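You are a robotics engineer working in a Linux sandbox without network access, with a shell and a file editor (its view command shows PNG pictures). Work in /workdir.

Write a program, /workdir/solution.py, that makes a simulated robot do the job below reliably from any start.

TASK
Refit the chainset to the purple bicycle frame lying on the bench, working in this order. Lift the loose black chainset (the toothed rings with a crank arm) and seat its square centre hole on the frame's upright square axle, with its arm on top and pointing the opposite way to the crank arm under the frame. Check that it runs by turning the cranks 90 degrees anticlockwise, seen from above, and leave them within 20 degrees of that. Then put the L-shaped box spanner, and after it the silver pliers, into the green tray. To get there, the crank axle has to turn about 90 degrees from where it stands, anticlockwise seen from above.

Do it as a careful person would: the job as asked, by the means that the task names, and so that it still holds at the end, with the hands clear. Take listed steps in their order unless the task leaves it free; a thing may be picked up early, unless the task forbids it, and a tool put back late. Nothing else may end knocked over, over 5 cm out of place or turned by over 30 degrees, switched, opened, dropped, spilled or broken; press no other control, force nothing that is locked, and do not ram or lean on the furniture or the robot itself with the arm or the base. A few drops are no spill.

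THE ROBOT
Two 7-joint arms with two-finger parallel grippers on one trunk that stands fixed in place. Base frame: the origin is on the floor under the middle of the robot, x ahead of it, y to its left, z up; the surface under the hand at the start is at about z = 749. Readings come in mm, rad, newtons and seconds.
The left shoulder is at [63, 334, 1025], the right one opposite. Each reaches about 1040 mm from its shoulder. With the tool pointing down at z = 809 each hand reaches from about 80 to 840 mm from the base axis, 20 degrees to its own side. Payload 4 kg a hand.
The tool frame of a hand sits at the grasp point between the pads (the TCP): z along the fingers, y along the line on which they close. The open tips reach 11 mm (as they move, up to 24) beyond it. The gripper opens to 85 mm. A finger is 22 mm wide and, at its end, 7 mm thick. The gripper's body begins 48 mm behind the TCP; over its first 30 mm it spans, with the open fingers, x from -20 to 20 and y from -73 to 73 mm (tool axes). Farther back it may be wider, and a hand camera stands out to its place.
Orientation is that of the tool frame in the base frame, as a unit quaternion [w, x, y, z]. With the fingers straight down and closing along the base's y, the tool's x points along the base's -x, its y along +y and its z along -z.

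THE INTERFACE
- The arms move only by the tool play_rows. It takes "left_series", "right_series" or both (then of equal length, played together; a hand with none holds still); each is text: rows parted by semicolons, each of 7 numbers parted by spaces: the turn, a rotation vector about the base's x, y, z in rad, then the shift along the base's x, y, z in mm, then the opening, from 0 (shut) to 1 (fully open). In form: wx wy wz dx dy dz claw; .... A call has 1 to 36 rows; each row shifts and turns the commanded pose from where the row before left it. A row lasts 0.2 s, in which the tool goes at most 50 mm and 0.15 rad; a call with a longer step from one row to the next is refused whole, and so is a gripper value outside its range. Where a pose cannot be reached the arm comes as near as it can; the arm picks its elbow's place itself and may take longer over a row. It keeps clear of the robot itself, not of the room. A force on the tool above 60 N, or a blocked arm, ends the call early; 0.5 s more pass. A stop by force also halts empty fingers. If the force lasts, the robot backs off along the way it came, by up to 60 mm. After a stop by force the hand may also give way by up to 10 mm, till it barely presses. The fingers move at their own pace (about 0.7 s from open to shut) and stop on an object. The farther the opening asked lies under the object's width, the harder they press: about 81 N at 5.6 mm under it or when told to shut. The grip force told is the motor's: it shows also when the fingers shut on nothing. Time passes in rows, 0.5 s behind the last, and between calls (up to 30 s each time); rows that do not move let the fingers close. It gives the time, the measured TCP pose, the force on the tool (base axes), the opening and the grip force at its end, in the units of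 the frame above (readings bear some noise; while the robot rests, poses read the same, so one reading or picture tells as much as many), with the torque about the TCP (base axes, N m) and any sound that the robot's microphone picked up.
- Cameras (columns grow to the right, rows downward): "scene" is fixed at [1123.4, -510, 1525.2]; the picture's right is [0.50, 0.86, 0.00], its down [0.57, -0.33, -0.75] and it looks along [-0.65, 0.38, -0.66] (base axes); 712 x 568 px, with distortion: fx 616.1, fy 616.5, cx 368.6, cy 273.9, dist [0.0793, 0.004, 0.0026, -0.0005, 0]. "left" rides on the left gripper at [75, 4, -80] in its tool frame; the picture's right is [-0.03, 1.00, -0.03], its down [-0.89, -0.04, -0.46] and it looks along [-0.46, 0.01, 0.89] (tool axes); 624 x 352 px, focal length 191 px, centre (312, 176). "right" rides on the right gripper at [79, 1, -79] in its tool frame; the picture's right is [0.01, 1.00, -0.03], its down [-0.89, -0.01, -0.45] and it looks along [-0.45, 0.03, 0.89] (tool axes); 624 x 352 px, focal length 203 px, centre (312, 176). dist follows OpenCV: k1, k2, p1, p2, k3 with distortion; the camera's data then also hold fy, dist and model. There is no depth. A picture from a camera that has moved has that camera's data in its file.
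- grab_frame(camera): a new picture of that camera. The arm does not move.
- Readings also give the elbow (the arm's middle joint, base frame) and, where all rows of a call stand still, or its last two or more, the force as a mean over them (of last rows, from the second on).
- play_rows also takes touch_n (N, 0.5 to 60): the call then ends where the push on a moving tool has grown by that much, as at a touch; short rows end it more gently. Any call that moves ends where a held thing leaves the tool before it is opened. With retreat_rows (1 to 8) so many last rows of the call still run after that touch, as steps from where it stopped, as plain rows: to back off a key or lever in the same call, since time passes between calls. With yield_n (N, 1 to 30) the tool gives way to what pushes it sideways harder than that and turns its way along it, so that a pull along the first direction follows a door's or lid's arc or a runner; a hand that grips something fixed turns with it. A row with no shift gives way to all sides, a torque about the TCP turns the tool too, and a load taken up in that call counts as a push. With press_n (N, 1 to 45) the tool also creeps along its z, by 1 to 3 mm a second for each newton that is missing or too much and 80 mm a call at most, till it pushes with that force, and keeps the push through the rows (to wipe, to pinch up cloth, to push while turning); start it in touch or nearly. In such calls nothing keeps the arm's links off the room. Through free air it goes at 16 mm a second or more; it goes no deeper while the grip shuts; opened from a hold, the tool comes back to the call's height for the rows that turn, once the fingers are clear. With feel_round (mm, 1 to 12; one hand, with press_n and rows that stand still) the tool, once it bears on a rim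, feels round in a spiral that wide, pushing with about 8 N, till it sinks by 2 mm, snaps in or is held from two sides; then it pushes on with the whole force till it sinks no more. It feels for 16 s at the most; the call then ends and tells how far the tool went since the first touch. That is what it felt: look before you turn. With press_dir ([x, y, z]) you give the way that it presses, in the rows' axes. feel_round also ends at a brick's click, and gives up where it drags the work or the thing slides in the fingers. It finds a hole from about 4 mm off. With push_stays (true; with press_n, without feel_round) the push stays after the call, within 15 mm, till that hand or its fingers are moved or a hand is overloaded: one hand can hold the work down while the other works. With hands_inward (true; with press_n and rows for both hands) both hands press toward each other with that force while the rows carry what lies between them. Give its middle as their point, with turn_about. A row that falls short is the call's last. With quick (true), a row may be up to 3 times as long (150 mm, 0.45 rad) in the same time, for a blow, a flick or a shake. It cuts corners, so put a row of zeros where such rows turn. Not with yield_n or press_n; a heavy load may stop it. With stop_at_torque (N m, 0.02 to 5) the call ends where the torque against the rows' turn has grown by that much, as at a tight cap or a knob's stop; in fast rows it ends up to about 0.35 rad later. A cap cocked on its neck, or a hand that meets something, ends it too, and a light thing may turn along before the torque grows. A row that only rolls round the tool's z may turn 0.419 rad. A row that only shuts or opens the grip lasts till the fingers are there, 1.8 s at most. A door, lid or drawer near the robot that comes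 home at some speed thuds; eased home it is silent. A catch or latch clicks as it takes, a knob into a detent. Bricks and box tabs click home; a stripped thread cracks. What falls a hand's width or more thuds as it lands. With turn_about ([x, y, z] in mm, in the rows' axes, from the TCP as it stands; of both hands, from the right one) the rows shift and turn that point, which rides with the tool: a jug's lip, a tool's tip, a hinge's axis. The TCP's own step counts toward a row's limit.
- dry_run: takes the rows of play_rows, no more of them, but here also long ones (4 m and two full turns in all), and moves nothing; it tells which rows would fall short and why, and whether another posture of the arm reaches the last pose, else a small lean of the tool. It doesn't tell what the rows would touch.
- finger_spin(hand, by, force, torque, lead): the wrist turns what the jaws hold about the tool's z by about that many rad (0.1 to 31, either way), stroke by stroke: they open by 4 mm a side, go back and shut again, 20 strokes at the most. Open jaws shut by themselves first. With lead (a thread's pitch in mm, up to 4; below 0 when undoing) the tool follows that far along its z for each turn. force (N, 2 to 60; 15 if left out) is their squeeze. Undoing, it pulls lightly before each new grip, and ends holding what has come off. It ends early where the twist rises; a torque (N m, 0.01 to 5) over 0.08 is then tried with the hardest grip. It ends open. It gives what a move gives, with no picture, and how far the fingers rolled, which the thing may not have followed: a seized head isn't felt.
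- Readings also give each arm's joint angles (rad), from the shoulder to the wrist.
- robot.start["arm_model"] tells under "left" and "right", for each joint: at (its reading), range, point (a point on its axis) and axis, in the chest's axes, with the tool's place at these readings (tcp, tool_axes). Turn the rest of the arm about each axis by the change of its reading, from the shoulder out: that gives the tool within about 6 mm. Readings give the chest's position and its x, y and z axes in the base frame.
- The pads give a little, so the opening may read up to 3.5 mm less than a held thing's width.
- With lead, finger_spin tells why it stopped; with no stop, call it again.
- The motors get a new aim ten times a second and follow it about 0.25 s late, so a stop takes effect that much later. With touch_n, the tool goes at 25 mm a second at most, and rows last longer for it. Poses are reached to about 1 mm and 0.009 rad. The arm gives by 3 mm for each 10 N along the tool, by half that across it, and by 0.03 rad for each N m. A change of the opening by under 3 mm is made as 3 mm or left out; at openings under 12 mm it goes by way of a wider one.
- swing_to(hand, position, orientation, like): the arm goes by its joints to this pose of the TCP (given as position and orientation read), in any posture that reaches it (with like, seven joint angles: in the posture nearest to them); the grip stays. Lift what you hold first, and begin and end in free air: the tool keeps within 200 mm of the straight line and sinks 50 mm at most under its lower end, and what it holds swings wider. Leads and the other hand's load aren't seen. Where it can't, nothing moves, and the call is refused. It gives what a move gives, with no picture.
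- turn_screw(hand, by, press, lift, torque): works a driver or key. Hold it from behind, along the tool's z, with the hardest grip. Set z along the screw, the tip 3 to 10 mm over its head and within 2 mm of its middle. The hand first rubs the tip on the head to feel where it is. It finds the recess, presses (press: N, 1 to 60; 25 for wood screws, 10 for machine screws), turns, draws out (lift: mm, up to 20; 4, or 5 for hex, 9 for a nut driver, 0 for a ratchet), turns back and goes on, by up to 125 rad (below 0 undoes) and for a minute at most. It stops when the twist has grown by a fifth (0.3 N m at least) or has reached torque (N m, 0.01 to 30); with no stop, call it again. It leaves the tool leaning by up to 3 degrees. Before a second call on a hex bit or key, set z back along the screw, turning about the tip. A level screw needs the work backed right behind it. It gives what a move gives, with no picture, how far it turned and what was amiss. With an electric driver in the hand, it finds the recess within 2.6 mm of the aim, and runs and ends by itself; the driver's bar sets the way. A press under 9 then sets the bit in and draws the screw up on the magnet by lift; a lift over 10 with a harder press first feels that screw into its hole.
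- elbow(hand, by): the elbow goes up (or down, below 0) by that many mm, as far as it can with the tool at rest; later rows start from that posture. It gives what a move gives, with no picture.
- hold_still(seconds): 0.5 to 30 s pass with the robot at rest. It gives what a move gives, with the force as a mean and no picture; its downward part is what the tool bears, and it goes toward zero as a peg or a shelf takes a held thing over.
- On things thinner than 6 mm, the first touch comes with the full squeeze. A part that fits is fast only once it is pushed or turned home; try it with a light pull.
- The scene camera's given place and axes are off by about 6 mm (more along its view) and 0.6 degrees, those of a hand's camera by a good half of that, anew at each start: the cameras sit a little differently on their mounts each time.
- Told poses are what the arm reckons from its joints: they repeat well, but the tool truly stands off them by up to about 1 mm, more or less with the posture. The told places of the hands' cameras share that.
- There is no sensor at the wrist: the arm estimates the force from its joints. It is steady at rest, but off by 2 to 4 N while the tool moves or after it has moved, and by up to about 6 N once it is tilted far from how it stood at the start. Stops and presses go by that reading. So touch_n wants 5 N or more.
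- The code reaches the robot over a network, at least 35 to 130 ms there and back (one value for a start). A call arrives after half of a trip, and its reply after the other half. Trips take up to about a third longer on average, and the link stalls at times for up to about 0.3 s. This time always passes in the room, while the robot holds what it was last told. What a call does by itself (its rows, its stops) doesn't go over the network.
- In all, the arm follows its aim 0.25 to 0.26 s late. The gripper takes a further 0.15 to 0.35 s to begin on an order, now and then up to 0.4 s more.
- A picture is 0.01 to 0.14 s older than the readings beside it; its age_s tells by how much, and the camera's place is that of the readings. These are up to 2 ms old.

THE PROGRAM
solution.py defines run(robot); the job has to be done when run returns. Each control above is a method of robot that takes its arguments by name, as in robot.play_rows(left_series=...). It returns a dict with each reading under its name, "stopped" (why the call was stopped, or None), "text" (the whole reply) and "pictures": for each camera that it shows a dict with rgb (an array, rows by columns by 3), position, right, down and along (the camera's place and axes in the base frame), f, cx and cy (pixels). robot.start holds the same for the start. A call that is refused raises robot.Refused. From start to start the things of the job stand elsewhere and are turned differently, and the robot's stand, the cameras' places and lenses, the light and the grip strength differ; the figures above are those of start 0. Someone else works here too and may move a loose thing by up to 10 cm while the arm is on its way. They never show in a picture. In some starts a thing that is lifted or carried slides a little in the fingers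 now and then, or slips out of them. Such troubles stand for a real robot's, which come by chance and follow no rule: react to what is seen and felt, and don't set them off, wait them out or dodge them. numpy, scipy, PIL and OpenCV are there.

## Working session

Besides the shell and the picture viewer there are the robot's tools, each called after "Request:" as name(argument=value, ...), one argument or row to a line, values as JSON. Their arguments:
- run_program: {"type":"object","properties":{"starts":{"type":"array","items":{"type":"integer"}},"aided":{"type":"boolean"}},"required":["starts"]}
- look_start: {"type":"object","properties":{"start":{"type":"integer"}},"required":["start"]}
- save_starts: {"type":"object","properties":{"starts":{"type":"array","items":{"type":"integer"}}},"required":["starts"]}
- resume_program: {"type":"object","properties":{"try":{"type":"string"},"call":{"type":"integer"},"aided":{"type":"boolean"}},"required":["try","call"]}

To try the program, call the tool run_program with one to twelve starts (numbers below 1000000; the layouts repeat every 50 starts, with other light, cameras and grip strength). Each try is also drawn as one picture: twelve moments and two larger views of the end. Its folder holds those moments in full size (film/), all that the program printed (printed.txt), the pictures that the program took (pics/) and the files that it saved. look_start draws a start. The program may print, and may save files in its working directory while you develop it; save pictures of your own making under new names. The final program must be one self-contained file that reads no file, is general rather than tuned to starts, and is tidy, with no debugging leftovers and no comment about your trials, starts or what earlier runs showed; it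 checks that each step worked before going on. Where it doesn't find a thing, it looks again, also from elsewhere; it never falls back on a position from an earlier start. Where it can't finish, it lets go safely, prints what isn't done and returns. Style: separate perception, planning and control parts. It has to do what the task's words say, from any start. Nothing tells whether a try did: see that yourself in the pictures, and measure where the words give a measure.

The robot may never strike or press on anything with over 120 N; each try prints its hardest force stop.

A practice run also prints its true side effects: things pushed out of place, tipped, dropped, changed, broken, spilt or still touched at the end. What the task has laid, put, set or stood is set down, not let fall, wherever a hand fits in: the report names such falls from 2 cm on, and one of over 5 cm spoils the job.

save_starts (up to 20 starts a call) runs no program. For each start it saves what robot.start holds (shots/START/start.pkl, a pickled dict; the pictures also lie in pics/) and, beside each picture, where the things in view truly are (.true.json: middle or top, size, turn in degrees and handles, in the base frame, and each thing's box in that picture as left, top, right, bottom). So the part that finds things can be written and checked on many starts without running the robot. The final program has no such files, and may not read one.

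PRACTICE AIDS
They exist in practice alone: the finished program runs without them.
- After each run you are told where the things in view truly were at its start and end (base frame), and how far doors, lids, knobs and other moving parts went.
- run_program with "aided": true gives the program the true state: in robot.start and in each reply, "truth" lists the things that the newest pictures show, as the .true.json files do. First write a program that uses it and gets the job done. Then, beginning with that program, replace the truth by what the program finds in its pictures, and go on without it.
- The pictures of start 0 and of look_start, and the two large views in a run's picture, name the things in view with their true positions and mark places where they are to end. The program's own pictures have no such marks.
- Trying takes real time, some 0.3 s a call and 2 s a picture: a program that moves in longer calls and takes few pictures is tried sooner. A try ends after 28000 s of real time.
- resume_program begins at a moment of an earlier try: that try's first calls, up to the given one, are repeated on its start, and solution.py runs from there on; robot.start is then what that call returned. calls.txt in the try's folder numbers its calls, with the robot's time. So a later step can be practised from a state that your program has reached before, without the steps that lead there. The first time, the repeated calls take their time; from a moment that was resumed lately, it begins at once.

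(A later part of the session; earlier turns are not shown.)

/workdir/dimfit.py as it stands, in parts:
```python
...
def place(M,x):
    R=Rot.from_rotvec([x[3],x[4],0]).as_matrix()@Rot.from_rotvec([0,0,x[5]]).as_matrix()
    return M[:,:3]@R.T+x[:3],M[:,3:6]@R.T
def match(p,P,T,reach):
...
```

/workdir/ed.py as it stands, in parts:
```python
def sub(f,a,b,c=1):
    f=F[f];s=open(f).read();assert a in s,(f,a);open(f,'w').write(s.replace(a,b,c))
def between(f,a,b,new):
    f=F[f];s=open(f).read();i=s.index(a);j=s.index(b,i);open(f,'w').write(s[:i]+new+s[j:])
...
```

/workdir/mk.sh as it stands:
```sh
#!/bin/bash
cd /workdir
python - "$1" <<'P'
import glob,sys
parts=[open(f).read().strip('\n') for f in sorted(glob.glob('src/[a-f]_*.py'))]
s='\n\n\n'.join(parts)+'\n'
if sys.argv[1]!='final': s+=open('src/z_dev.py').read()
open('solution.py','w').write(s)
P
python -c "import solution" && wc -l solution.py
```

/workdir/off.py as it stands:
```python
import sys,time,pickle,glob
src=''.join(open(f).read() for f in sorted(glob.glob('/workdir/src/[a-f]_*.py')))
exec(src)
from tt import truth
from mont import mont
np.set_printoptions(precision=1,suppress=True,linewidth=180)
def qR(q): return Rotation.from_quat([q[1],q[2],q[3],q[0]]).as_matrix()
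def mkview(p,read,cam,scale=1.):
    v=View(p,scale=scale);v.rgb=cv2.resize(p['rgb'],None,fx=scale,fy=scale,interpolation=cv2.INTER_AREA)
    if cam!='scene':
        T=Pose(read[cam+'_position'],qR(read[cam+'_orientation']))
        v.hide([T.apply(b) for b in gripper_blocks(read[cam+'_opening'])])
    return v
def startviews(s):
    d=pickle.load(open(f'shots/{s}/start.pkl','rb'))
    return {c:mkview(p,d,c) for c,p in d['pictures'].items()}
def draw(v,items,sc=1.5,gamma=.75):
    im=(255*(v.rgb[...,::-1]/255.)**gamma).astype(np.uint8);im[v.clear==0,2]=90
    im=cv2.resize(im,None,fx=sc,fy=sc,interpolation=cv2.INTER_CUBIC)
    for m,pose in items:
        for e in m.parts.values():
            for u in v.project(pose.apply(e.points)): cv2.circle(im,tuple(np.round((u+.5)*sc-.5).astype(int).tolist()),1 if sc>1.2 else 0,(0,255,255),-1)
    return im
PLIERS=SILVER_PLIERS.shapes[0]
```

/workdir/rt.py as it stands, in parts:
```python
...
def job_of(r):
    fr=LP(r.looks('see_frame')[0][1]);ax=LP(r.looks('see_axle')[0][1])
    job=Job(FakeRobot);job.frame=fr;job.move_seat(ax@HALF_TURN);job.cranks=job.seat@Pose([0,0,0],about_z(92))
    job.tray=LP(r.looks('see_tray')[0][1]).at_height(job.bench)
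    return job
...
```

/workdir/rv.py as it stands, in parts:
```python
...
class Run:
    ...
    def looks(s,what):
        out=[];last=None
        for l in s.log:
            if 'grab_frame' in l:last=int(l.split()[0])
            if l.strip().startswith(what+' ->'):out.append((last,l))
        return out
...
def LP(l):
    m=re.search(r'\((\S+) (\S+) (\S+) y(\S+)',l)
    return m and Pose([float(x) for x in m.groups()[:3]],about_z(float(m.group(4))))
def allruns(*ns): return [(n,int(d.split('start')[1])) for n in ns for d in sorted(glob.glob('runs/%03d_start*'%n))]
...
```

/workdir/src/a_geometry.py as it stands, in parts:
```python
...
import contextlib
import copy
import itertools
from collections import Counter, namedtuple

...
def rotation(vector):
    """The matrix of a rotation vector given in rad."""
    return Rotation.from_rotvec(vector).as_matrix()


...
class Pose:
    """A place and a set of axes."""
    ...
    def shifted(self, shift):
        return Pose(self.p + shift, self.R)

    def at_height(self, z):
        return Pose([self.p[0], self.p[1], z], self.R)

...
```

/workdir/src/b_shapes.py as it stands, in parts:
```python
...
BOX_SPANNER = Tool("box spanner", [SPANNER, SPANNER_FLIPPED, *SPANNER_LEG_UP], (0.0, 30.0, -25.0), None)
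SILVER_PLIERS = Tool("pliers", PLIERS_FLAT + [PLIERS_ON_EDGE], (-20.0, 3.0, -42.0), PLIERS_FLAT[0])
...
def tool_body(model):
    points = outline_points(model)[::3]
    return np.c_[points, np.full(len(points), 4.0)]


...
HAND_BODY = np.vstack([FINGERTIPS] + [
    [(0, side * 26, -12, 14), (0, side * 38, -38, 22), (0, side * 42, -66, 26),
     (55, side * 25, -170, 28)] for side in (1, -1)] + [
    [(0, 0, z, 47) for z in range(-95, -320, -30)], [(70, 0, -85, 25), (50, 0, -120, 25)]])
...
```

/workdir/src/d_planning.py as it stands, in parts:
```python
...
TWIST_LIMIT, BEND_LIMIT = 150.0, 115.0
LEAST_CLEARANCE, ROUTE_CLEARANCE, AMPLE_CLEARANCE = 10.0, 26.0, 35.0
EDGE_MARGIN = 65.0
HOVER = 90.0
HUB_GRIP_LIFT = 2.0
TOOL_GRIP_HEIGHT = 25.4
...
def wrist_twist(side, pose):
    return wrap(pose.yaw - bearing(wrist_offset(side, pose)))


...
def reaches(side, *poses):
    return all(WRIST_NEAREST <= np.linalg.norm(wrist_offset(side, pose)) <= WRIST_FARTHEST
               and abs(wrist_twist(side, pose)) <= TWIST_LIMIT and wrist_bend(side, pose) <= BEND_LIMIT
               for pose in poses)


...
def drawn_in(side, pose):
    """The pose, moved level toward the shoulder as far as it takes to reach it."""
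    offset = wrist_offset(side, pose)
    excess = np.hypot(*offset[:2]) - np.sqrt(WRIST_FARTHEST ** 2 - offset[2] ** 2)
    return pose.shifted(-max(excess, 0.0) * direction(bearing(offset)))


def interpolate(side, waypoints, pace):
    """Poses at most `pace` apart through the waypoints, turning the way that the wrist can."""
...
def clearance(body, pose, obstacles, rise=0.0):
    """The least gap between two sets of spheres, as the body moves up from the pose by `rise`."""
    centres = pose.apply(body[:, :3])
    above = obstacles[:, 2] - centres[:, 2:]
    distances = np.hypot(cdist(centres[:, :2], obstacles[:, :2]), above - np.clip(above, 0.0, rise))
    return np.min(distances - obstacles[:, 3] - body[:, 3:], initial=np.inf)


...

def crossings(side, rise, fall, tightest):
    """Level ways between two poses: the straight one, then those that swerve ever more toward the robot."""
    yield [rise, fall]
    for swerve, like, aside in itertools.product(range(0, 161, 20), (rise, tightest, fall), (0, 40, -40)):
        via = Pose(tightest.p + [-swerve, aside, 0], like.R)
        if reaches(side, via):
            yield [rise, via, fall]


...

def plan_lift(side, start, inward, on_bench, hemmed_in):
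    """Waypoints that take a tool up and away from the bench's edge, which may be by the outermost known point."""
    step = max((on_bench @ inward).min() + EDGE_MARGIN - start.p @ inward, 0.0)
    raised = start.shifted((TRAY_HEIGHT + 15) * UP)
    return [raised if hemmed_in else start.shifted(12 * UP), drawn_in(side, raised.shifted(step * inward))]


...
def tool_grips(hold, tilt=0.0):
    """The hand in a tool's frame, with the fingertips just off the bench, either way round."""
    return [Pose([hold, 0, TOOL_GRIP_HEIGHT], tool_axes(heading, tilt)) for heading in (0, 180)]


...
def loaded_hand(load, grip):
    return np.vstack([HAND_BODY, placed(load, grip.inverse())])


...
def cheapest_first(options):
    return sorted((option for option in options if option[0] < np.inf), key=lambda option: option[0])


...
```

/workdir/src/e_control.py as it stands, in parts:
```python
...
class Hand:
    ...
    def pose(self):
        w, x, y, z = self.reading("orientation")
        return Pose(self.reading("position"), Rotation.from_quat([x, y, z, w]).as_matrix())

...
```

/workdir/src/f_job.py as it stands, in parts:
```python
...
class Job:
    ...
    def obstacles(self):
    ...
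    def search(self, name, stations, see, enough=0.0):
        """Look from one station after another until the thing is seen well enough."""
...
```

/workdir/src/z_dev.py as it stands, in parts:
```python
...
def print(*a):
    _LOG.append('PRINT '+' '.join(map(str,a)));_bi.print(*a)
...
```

```bash
cd /workdir; cat > depth.py <<'E'
from rt import *
def carries(r):
    read={};kind='C';out=[]
    marks={}
    last=0
    for l in r.log:
        m=re.match(r'(\d+) ',l)
        if m:last=int(m.group(1))
        if 'Done: turning' in l: marks[last]='S'
        if 'Done: putting the box' in l: marks[last]='P'
    prev=None
    for n,name,k,rep in r.rec:
        if name=='play_rows' and kind!='C':
            side='left' if 'left_series' in k else 'right'
            rows=np.array([[float(x) for x in row.split()] for row in k[side+'_series'].split(';')])
            if rows[0,6]==0 and len(rows)>12 and 'touch_n' not in k and read[side+'_opening']>4:
                P=Pose(read[side+'_position'],qR(read[side+'_orientation']));poses=[P]
                for row in rows: P=Pose(P.p+row[3:6],rotation(row[:3])@P.R);poses.append(P)
                out.append((kind,n,side,poses))
        if isinstance(rep,dict): read.update(rep)
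        kind=marks.get(n,kind)
    return out
if __name__=='__main__':
  for n,s in allruns(*map(int,sys.argv[1:])):
    r=Run(n,s);job=job_of(r);c,l=[x for x in r.looks('see_tool') if LP(x[1])][0];sp=LP(l)
    nn=job.frame.R[:,0];e=sp.p-35*nn
    txt=[]
    for kind,c,side,poses in carries(r):
        d=np.array([(p.p-e)@nn for p in poses]);h=max(p.p[2] for p in poses)-job.bench
        txt.append('%s%s d%d(%d>%d) n%d/%d%s'%(kind,side[0],d[6:].min(),d[0],d[-1],(d[6:]<90).sum(),len(d),' HIGH' if h>200 else ''))
    print(n,s,'edge-frame %d'%((e-job.frame.p)@nn),' | '.join(txt))
E
python3 depth.py 31 32 33 34
```

```text
31 100 edge-frame -390 Sl d61(32>61) n14/25 | Pr d92(241>125) n0/32
31 102 edge-frame -381 Sl d69(33>69) n16/30 | Pr d155(160>155) n0/24 | Pl d102(156>120) n0/35
31 104 edge-frame -383 Sl d46(36>215) n11/27 | Pr d133(161>133) n0/17 | Pl d85(134>195) n2/26
31 105 edge-frame -384 Sl d92(31>119) n0/24 | Pr d128(277>128) n0/15 | Pl d91(90>174) n0/24
31 106 edge-frame -384 Sl d52(33>226) n16/34 | Sl d53(55>227) n17/35 | Pr d136(186>136) n0/26 | Pl d61(136>233) n6/25 | Pl d75(58>233) n4/19
31 107 edge-frame -384 Sl d70(33>231) n9/28 | Pl d52(179>185) n9/37
31 108 edge-frame -385 Sl d99(33>152) n0/30 | Pr d143(258>143) n0/27 | Pr d143(259>143) n0/28 | Pr d196(196>201) n0/17 | Pl d221(258>221) n0/30 HIGH
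31 112 edge-frame -397 Sl d70(39>247) n11/37 | Sl d73(109>178) n8/37 | Sl d212(177>247) n0/14 | Pr d131(273>131) n0/16 | Pl d109(131>192) n0/25 | Pl d108(129>190) n0/26
31 114 edge-frame -387 Sr d97(33>158) n0/23 | Sr d99(39>135) n0/23 | Pr d122(131>122) n0/28
31 116 edge-frame -391 Sl d11(36>216) n13/28 | Pr d137(133>191) n0/21 | Pl d81(99>179) n5/23
31 117 edge-frame -383 Sl d100(31>164) n0/23 | Sl d100(96>164) n0/22 | Pr d88(298>92) n3/29
31 123 edge-frame -391 Sl d30(34>234) n13/29 | Pr d69(143>211) n5/32
32 118 edge-frame -386 Sl d76(32>174) n8/25 | Pr d103(242>147) n0/34
32 120 edge-frame -386 Sl d47(33>217) n11/27 | Pr d131(170>131) n0/17 | Pl d92(132>214) n0/26
32 121 edge-frame -385 Sl d65(33>196) n11/27 | Pr d135(223>135) n0/22 | Pl d135(139>222) n0/32 HIGH
32 122 edge-frame -389 Sr d99(37>123) n0/19 | Pr d120(199>150) n0/37
32 124 edge-frame -386 Sl d90(41>184) n0/29 | Pr d110(107>145) n0/19 | Pl d49(146>250) n10/35
32 125 edge-frame -384 Sl d73(91>73) n16/31 | Pr d127(277>127) n0/16 | Pl d89(130>129) n1/28
32 126 edge-frame -392 Sl d73(40>228) n8/34 | Pr d137(155>137) n0/20 | Pr d153(176>153) n0/25 | Pr d153(174>153) n0/25 | Pr d119(168>119) n0/30 | Pl d101(115>253) n0/25
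32 127 edge-frame -391 Sl d99(34>139) n0/37 | Sl d109(149>128) n0/37 | Sl d109(105>150) n0/20 | Pr d108(195>108) n0/21 | Pr d120(152>120) n0/26 | Pr d120(148>120) n0/25 | Pl d105(119>215) n0/28 | Pl d109(127>215) n0/28
32 129 edge-frame -380 Sr d99(30>142) n0/23 | Pr d103(67>132) n0/16 | Pr d99(36>111) n0/16 | Pl d82(111>201) n4/26 | Pl d82(110>201) n4/26
32 130 edge-frame -376 Sl d89(26>134) n2/33 | Pr d180(223>180) n0/15 | Pl d58(178>183) n5/24
32 131 edge-frame -390 Sl d91(39>91) n0/28 | Sl d100(44>144) n0/27 | Sl d95(132>144) n0/22 | Pr d100(97>106) n0/35
32 132 edge-frame -388 Sl d97(117>170) n0/25 | Pr d150(184>150) n0/25 | Pl d62(150>232) n5/27 | Pl d49(149>232) n5/23 | Pl d97(104>232) n0/20
33 133 edge-frame -391 Sl d100(36>136) n0/30 | Pl d60(165>202) n5/27
33 134 edge-frame -385 Sl d72(33>209) n9/27 | Pr d147(161>147) n0/27 | Pl d89(145>215) n1/28
33 135 edge-frame -381 Sr d99(30>150) n0/21 | Pr d123(123>123) n0/24 | Pl d89(122>202) n1/29 | Pl d87(129>202) n1/27
33 136 edge-frame -384 Sl d41(26>193) n12/27 | Pr d102(74>129) n0/20 | Pl d65(129>192) n7/35
33 137 edge-frame -376 Sl d86(38>87) n21/27 | Pr d102(89>120) n0/16 | Pl d75(120>150) n7/35 | Pl d75(120>150) n7/35
33 138 edge-frame -392 Sl d99(44>193) n0/27 | Pr d143(276>143) n0/25 | Pl d73(142>255) n5/35
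33 139 edge-frame -386 Sl d100(36>108) n0/30 | Pr d138(212>138) n0/30 | Pl d89(196>172) n1/28
33 151 edge-frame -385 Sl d89(66>89) n2/31 | Pr d100(56>116) n0/17 | Pl d95(115>155) n0/29
33 153 edge-frame -387 Sr d91(35>149) n0/29 | Pr d109(251>109) n0/31 | Pr d110(247>110) n0/31
33 159 edge-frame -389 Sl d100(29>158) n0/30 | Sl d105(111>159) n0/30 | Sr d109(108>158) n0/23 | Pr d37(124>219) n16/37 | Pr d34(114>219) n17/36
33 160 edge-frame -382 Sl d78(30>206) n6/27 | Sl d87(41>194) n3/31 | Pr d129(235>129) n0/18 | Pl d100(131>175) n0/29
33 161 edge-frame -386 Sr d101(86>126) n0/28 | Pr d73(253>90) n4/27 | Pr d73(251>90) n4/27 | Pr d71(227>90) n4/25
34 100 edge-frame -390 Sl d59(33>59) n15/26 | Pr d92(242>123) n0/33
34 116 edge-frame -392 Sl d32(35>217) n12/27 | Pr d191(201>191) n0/23 | Pl d64(188>181) n3/23
34 135 edge-frame -381 Sr d99(30>150) n0/21 | Pr d123(123>123) n0/24 | Pl d52(123>191) n8/25 | Pl d32(123>191) n11/28
```

```bash
cd /workdir; cp -r src src_bak33; python3 - <<'E'
from ed import *
between('d','def crossings(','def plan_lift(','''def skirting(side, waypoints, has_room):
    """How much a level way has to bend toward the robot to have room all along, and the way so bent."""
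    poses = interpolate(side, waypoints, 24)
    needs = np.array([next((swerve for swerve in range(0, WIDEST_SWERVE, 4)
                            if has_room(pose.shifted([-swerve, 0, 0]))), WIDEST_SWERVE) for pose in poses])
    steps = np.arange(len(poses))
    swerves = (needs - 14 * np.abs(steps[:, None] - steps)).max(axis=1)
    bent = [pose.shifted([-swerve, 0, 0]) for pose, swerve in zip(poses, swerves)]
    if not reaches(side, *itertools.compress(bent, swerves)):
        return np.inf, None
    return swerves.sum(), [poses[0], *bent, poses[-1]] if swerves.any() else waypoints


def crossings(side, rise, fall, spare_room):
    """Level ways between two poses: the straight one, then those that swerve least toward the bench's edge.

    The hand may turn all along the way, or only before or after its tightest place.
    """
    yield [rise, fall]
    tightest = min(interpolate(side, [rise, fall], 20), key=spare_room)
    vias = [Pose(tightest.p, like.R) for like in (tightest, rise, fall)]
    for _, way in cheapest_first(skirting(side, [rise, via, fall], lambda pose: spare_room(pose) > 2)
                                 for via in vias if abs(wrist_twist(side, via)) <= TWIST_LIMIT):
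        yield way


def plan_route(side, start, goal, body, obstacles, heights):
    """Waypoints up, across and down, at the first of the heights at which there is room; None if there is none."""
    ends = [(end, clearance(body, end, obstacles)) for end in (start, goal)]

    def spare_room(pose):
        near_ends = [room - 4 + 0.2 * np.hypot(*(pose.p - end.p)[:2]) for end, room in ends]
        return clearance(body, pose, obstacles) - min(wanted, *near_ends)

    for wanted, height in itertools.product(np.linspace(ROUTE_CLEARANCE, LEAST_CLEARANCE, 3), heights):
        rise, fall = (drawn_in(side, pose.at_height(max(height, start.p[2], goal.p[2]))) for pose in (start, goal))
        for crossing in crossings(side, rise, fall, spare_room):
            if all(spare_room(pose) >= 0 for pose in interpolate(side, [start, *crossing, goal], 20)):
                return [*crossing, goal]
    return None


''')
sub('d','EDGE_MARGIN = 65.0\n','EDGE_MARGIN = 65.0\nWIDEST_SWERVE = 160\n')
E
grep -n "def plan_lift" src/d_planning.py; cat ed.py; ./mk.sh
cat > depth2.py <<'E'
from depth import *
import time
old=[];new=[]
for n,s in allruns(*map(int,sys.argv[1:])):
    r=Run(n,s);job=job_of(r);c,l=[x for x in r.looks('see_tool') if LP(x[1])][0];sp=LP(l)
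    nn=job.frame.R[:,0];e=sp.p-35*nn
    txt=[]
    for kind,c,side,poses in carries(r):
        nxt=r.rec[c+1]
        if len(poses)==37 and nxt[1]=='play_rows' and not r.rec[c][3]['stopped']:
            P=poses[-1]
            for row in nxt[2][side+'_series'].split(';'):
                row=np.array(row.split(),float);P=Pose(P.p+row[3:6],rotation(row[:3])@P.R);poses.append(P)
        elif len(poses)==37: continue
        d=np.array([(p.p-e)@nn for p in poses]);h=max(p.p[2] for p in poses)-job.bench
        k=max(i for i,p in enumerate(poses[:7]) if p.p[2]<=poses[0].p[2]+55.5)
        tool=BOX_SPANNER if kind=='S' else SILVER_PLIERS
        body=np.vstack([loaded_hand(tool_body(tool.shapes[0]),g) for g in tool_grips(tool.holds[0])])
        t=time.time();route=plan_route(side,poses[k],poses[-1],body,job.obstacles(),job.bench+np.array([115,290]));t=time.time()-t
        if route is None: txt.append('NONE');continue
        P=poses[:k]+interpolate(side,[poses[k],*route],30);d2=np.array([(p.p-e)@nn for p in P]);h2=max(p.p[2] for p in P)-job.bench
        old.append(np.exp(-d[6:]/30).sum());new.append(np.exp(-d2[6:]/30).sum())
        if abs(d2[6:].min()-d[6:].min())>2 or h>200 or h2>200:
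            txt.append('%s%s %d>%d rows %d>%d room %d %s %.1fs'%(kind,side[0],d[6:].min(),d2[6:].min(),len(d),len(d2),min(clearance(HAND_BODY,p,job.obstacles()) for p in P),('H' if h>200 else '-')+('H' if h2>200 else '-'),t))
    if txt: print(n,s,' | '.join(txt))
print(sum(old),sum(new))
E
python3 depth2.py 31 32 33 34
```

```text
125:def plan_lift(side, start, inward, on_bench, hemmed_in):
def sub(f,a,b,c=1):
    f=F[f];s=open(f).read();assert a in s,(f,a);open(f,'w').write(s.replace(a,b,c))
def between(f,a,b,new):
    f=F[f];s=open(f).read();i=s.index(a);j=s.index(b,i);open(f,'w').write(s[:i]+new+s[j:])
import glob
F={x[4]:x for x in glob.glob('src/*.py')}
1663 solution.py
31 100 Pr 92>107 rows 32>36 room 28 -- 0.2s
31 102 Pl 102>99 rows 35>34 room 28 -- 0.2s
31 104 Sl 46>89 rows 27>33 room 27 -- 0.3s | Pl 85>101 rows 26>31 room 28 -- 0.3s
31 105 Sl 92>99 rows 24>29 room 28 -- 0.1s | Pl 91>103 rows 24>26 room 28 -- 0.2s
31 106 Sl 52>76 rows 34>31 room 25 -- 0.4s | Sl 53>78 rows 35>31 room 24 -- 0.5s | Pl 61>107 rows 25>27 room 29 -- 0.3s | Pl 75>100 rows 19>23 room 28 -- 0.2s
31 107 Sl 70>100 rows 28>32 room 28 -- 0.3s | Pl 52>74 rows 41>42 room 28 -- 0.8s
31 108 Pl 221>85 rows 30>28 room 28 H- 0.6s
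31 112 Sl 73>99 rows 50>37 room 29 -- 0.3s | Pl 109>111 rows 25>29 room 28 -- 0.2s | Pl 108>114 rows 26>29 room 28 -- 0.2s
31 114 Sr 97>99 rows 23>31 room 28 -- 0.2s
31 116 Sl 11>100 rows 28>34 room 28 -- 0.3s
31 117 Sl 100>103 rows 22>26 room 28 -- 0.1s | Pr 88>73 rows 29>37 room 27 -- 0.2s
31 123 Sl 30>99 rows 29>29 room 28 -- 0.2s | Pr 69>82 rows 32>37 room 28 -- 0.3s
32 118 Sl 76>81 rows 25>28 room 29 -- 0.2s | Pr 103>126 rows 34>35 room 28 -- 0.2s
32 120 Sl 47>99 rows 27>32 room 29 -- 0.3s | Pl 92>107 rows 26>31 room 29 -- 0.3s
32 121 Sl 65>80 rows 27>35 room 28 -- 0.3s | Pl 135>135 rows 32>31 room 28 HH 0.4s
32 122 Pr 120>128 rows 38>39 room 29 -- 0.3s
32 124 Pl 49>90 rows 35>36 room 28 -- 0.5s
32 125 Pl 89>101 rows 28>33 room 28 -- 0.1s
32 126 Sl 73>89 rows 34>32 room 28 -- 0.3s | Pl 101>110 rows 25>28 room 28 -- 0.2s
32 127 Pl 105>117 rows 28>32 room 28 -- 0.2s | Pl 109>117 rows 28>32 room 29 -- 0.2s
32 129 Pl 82>76 rows 26>30 room 30 -- 0.3s | Pl 82>80 rows 26>30 room 28 -- 0.3s
32 130 Sl 89>94 rows 33>34 room 28 -- 0.2s | Pl 58>73 rows 24>27 room 28 -- 0.4s
32 131 Sl 95>111 rows 22>25 room 28 -- 0.1s
32 132 Sl 97>104 rows 25>28 room 28 -- 0.2s | Pl 62>105 rows 27>29 room 29 -- 0.4s | Pl 49>105 rows 23>27 room 28 -- 0.3s | Pl 97>105 rows 20>25 room 28 -- 0.2s
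33 133 Pl 60>110 rows 27>29 room 28 -- 0.3s
33 134 Sl 72>82 rows 27>31 room 29 -- 0.3s | Pl 89>107 rows 28>30 room 28 -- 0.4s
33 135 Pl 87>99 rows 27>29 room 28 -- 0.3s
33 136 Sl 41>99 rows 27>35 room 28 -- 0.3s | Pl 65>102 rows 35>37 room 28 -- 0.3s
33 137 Pl 75>71 rows 35>35 room 28 -- 0.2s | Pl 75>71 rows 35>35 room 29 -- 0.2s
33 138 Pl 73>99 rows 35>36 room 28 -- 0.5s
33 139 Pl 89>106 rows 28>30 room 28 -- 0.3s
33 151 Pl 95>103 rows 29>34 room 28 -- 0.1s
33 153 Sr 91>100 rows 29>30 room 28 -- 0.1s
33 159 Sl 105>95 rows 30>28 room 28 -- 0.2s | Pr 34>95 rows 36>41 room 28 -- 0.4s
33 160 Sl 78>100 rows 27>31 room 28 -- 0.3s | Sl 87>92 rows 31>32 room 26 -- 0.2s
33 161 Pr 73>75 rows 27>33 room 27 -- 0.2s | Pr 73>75 rows 27>33 room 27 -- 0.2s | Pr 71>74 rows 25>32 room 28 -- 0.2s
34 100 Pr 92>108 rows 33>37 room 28 -- 0.2s
34 116 Sl 32>100 rows 27>34 room 28 -- 0.3s | Pl 64>84 rows 23>24 room 28 -- 0.3s
34 135 Pl 52>104 rows 25>29 room 28 -- 0.3s | Pl 32>102 rows 28>29 room 28 -- 0.3s
79.31342581353715 48.60942621519348
```

```bash
cd /workdir; python3 - <<'E'
from ed import *
sub('d','''    """How much a level way has to bend toward the robot to have room all along, and the way so bent."""''','''    """The cost and waypoints of a level way that bends toward the robot just enough to have room all along."""''')
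sub('d','''    return swerves.sum(), [poses[0], *bent, poses[-1]] if swerves.any() else waypoints''','''    cost = swerves.mean() - min(pose.p[0] for pose in bent)
    return cost, [poses[0], *bent, poses[-1]] if swerves.any() else waypoints''')
sub('d','''    def spare_room(pose):
        near_ends''','''    def room_beyond(wanted, pose):
        near_ends''')
sub('d','''3), heights):
        rise, fall''','''3), heights):
        spare_room = functools.partial(room_beyond, wanted)
        rise, fall''')
sub('a','import copy\n','import copy\nimport functools\n')
E
./mk.sh; python3 depth2.py 31 32 33 34 | grep -o -E "[SP][lr] -?[0-9]+>[0-9]{2} |^[0-9.]+ [0-9.]+$|NONE" | tr '\n' ' '; echo
cat > sc.py <<'E'
from rv import *
for n,s in allruns(*range(26,35)):
    try:r=Run(n,s)
    except: continue
    tr=r.looks('see_tray')
    if not tr or not LP(tr[0][1]): continue
    tray=LP(tr[0][1]);last=None;out=[]
    for i,l in enumerate(r.log):
        if 'grab_frame' in l:last=int(l.split()[0])
        if 'see_tool_in_tray ->' in l:
            rec=r.rec[last];pos=np.array(rec[3]['pictures'][rec[2]['camera']]['position'])
            sc=re.search(r's=(\S+)',l if LP(l) else r.log[i-1]).group(1)
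            out.append('%s%s@%d'%('+' if LP(l) else '',sc,np.hypot(*(pos-tray.p)[:2])))
    if out: print(n,s,' '.join(out[:26]))
E
python3 sc.py; echo; cat runs/03[1-3]*/log.txt | grep "see_tool -> (" | grep -o "s=0.[0-9]*" | sort | uniq -c | tr '\n' ' '; echo; grep -B1 "see_tool ->" runs/034_start135/log.txt | grep -o "s=0.[0-9]*" | sort | uniq -c | tr '\n' ' '
```

```text
1666 solution.py
Pl 102>99  Sl 46>99  Sl 92>99  Sl 52>92  Sl 53>94  Pl 52>98  Pl 221>85  Sl 73>99  Sr 97>99  Pr 88>82  Sl 30>99  Pr 69>82  Sl 76>98  Sl 47>99  Sl 65>80  Pl 49>90  Sl 73>99  Pl 82>95  Pl 82>99  Sl 89>94  Pl 58>73  Sl 72>99  Pl 89>96  Pl 87>99  Sl 41>99  Pl 75>72  Pl 73>99  Pr 34>95  Sl 87>99  Pr 73>75  Pr 73>77  Pr 71>82  Pl 64>84  79.31342581353715 48.568870416511324 
26 109 0.09@783 0.55@126 0.38@470 0.22@648 0.00@894 0.12@239 0.43@283 0.46@235 0.08@784 0.45@126 0.40@470 0.26@648 0.00@893 0.12@239 0.42@284 0.52@235 0.08@783 0.49@127 0.42@471 0.23@648 0.00@895 0.12@240 0.43@284 0.54@234 0.10@784 0.45@126
26 110 0.49@830 0.41@147 0.53@517 0.57@689 0.16@956 0.01@285 0.35@244 0.36@253 0.53@831 0.42@148 0.54@517 0.43@690 0.25@956 0.01@286 0.42@245 0.36@253 0.61@831 0.44@148 0.54@517 0.56@689 0.18@957 0.03@284
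26 113 0.40@640 0.36@242 0.42@337 0.49@539 0.49@726 0.39@112 0.45@451 0.38@306 0.40@642 0.34@243 0.38@338 0.52@539 0.48@726 0.38@113 0.48@452 0.41@307 0.38@641 0.36@243 0.38@338 0.50@540 0.46@725 0.38@113 0.45@451 0.41@306 0.38@641 0.37@241
26 115 0.25@867 0.25@868 0.25@867 0.24@868 0.25@867 0.25@868 0.25@867 0.25@868 0.25@867 0.25@867 0.25@867 0.26@868
30 109 0.08@776
30 115 0.25@868 0.24@869
31 106 0.05@833
31 114 0.48@737
31 117 0.27@851 0.54@163 0.48@537
32 125 0.02@1034
33 134 0.00@851
33 139 0.16@915
34 135 0.70@850 0.43@172 0.61@536 0.66@849 0.43@172 0.66@535 0.59@713 0.04@961 0.14@298 0.56@222 0.49@275 0.69@851 0.39@172 +0.72@535 0.67@850 0.40@171 0.65@536 0.61@711 0.04@960 0.16@296 0.50@223 0.51@277 +0.79@849 +0.72@849 0.69@849 0.42@172

      1 s=0.70       2 s=0.72       1 s=0.73       2 s=0.74       4 s=0.75       2 s=0.76       4 s=0.77       2 s=0.78       3 s=0.79       2 s=0.80       2 s=0.81       2 s=0.82       2 s=0.83       2 s=0.84       8 s=0.85       3 s=0.86       7 s=0.87       5 s=0.88       5 s=0.89       4 s=0.90       2 s=0.91       5 s=0.92      12 s=0.93      13 s=0.94       8 s=0.95       7 s=0.96 
      1 s=0.56       1 s=0.57       4 s=0.58       4 s=0.59       1 s=0.60       3 s=0.61       7 s=0.62       4 s=0.63       5 s=0.64       3 s=0.66       2 s=0.67       2 s=0.68       2 s=0.69       1 s=0.70       4 s=0.71       2 s=0.72       3 s=0.73       1 s=0.74       2 s=0.84       1 s=0.94 
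```

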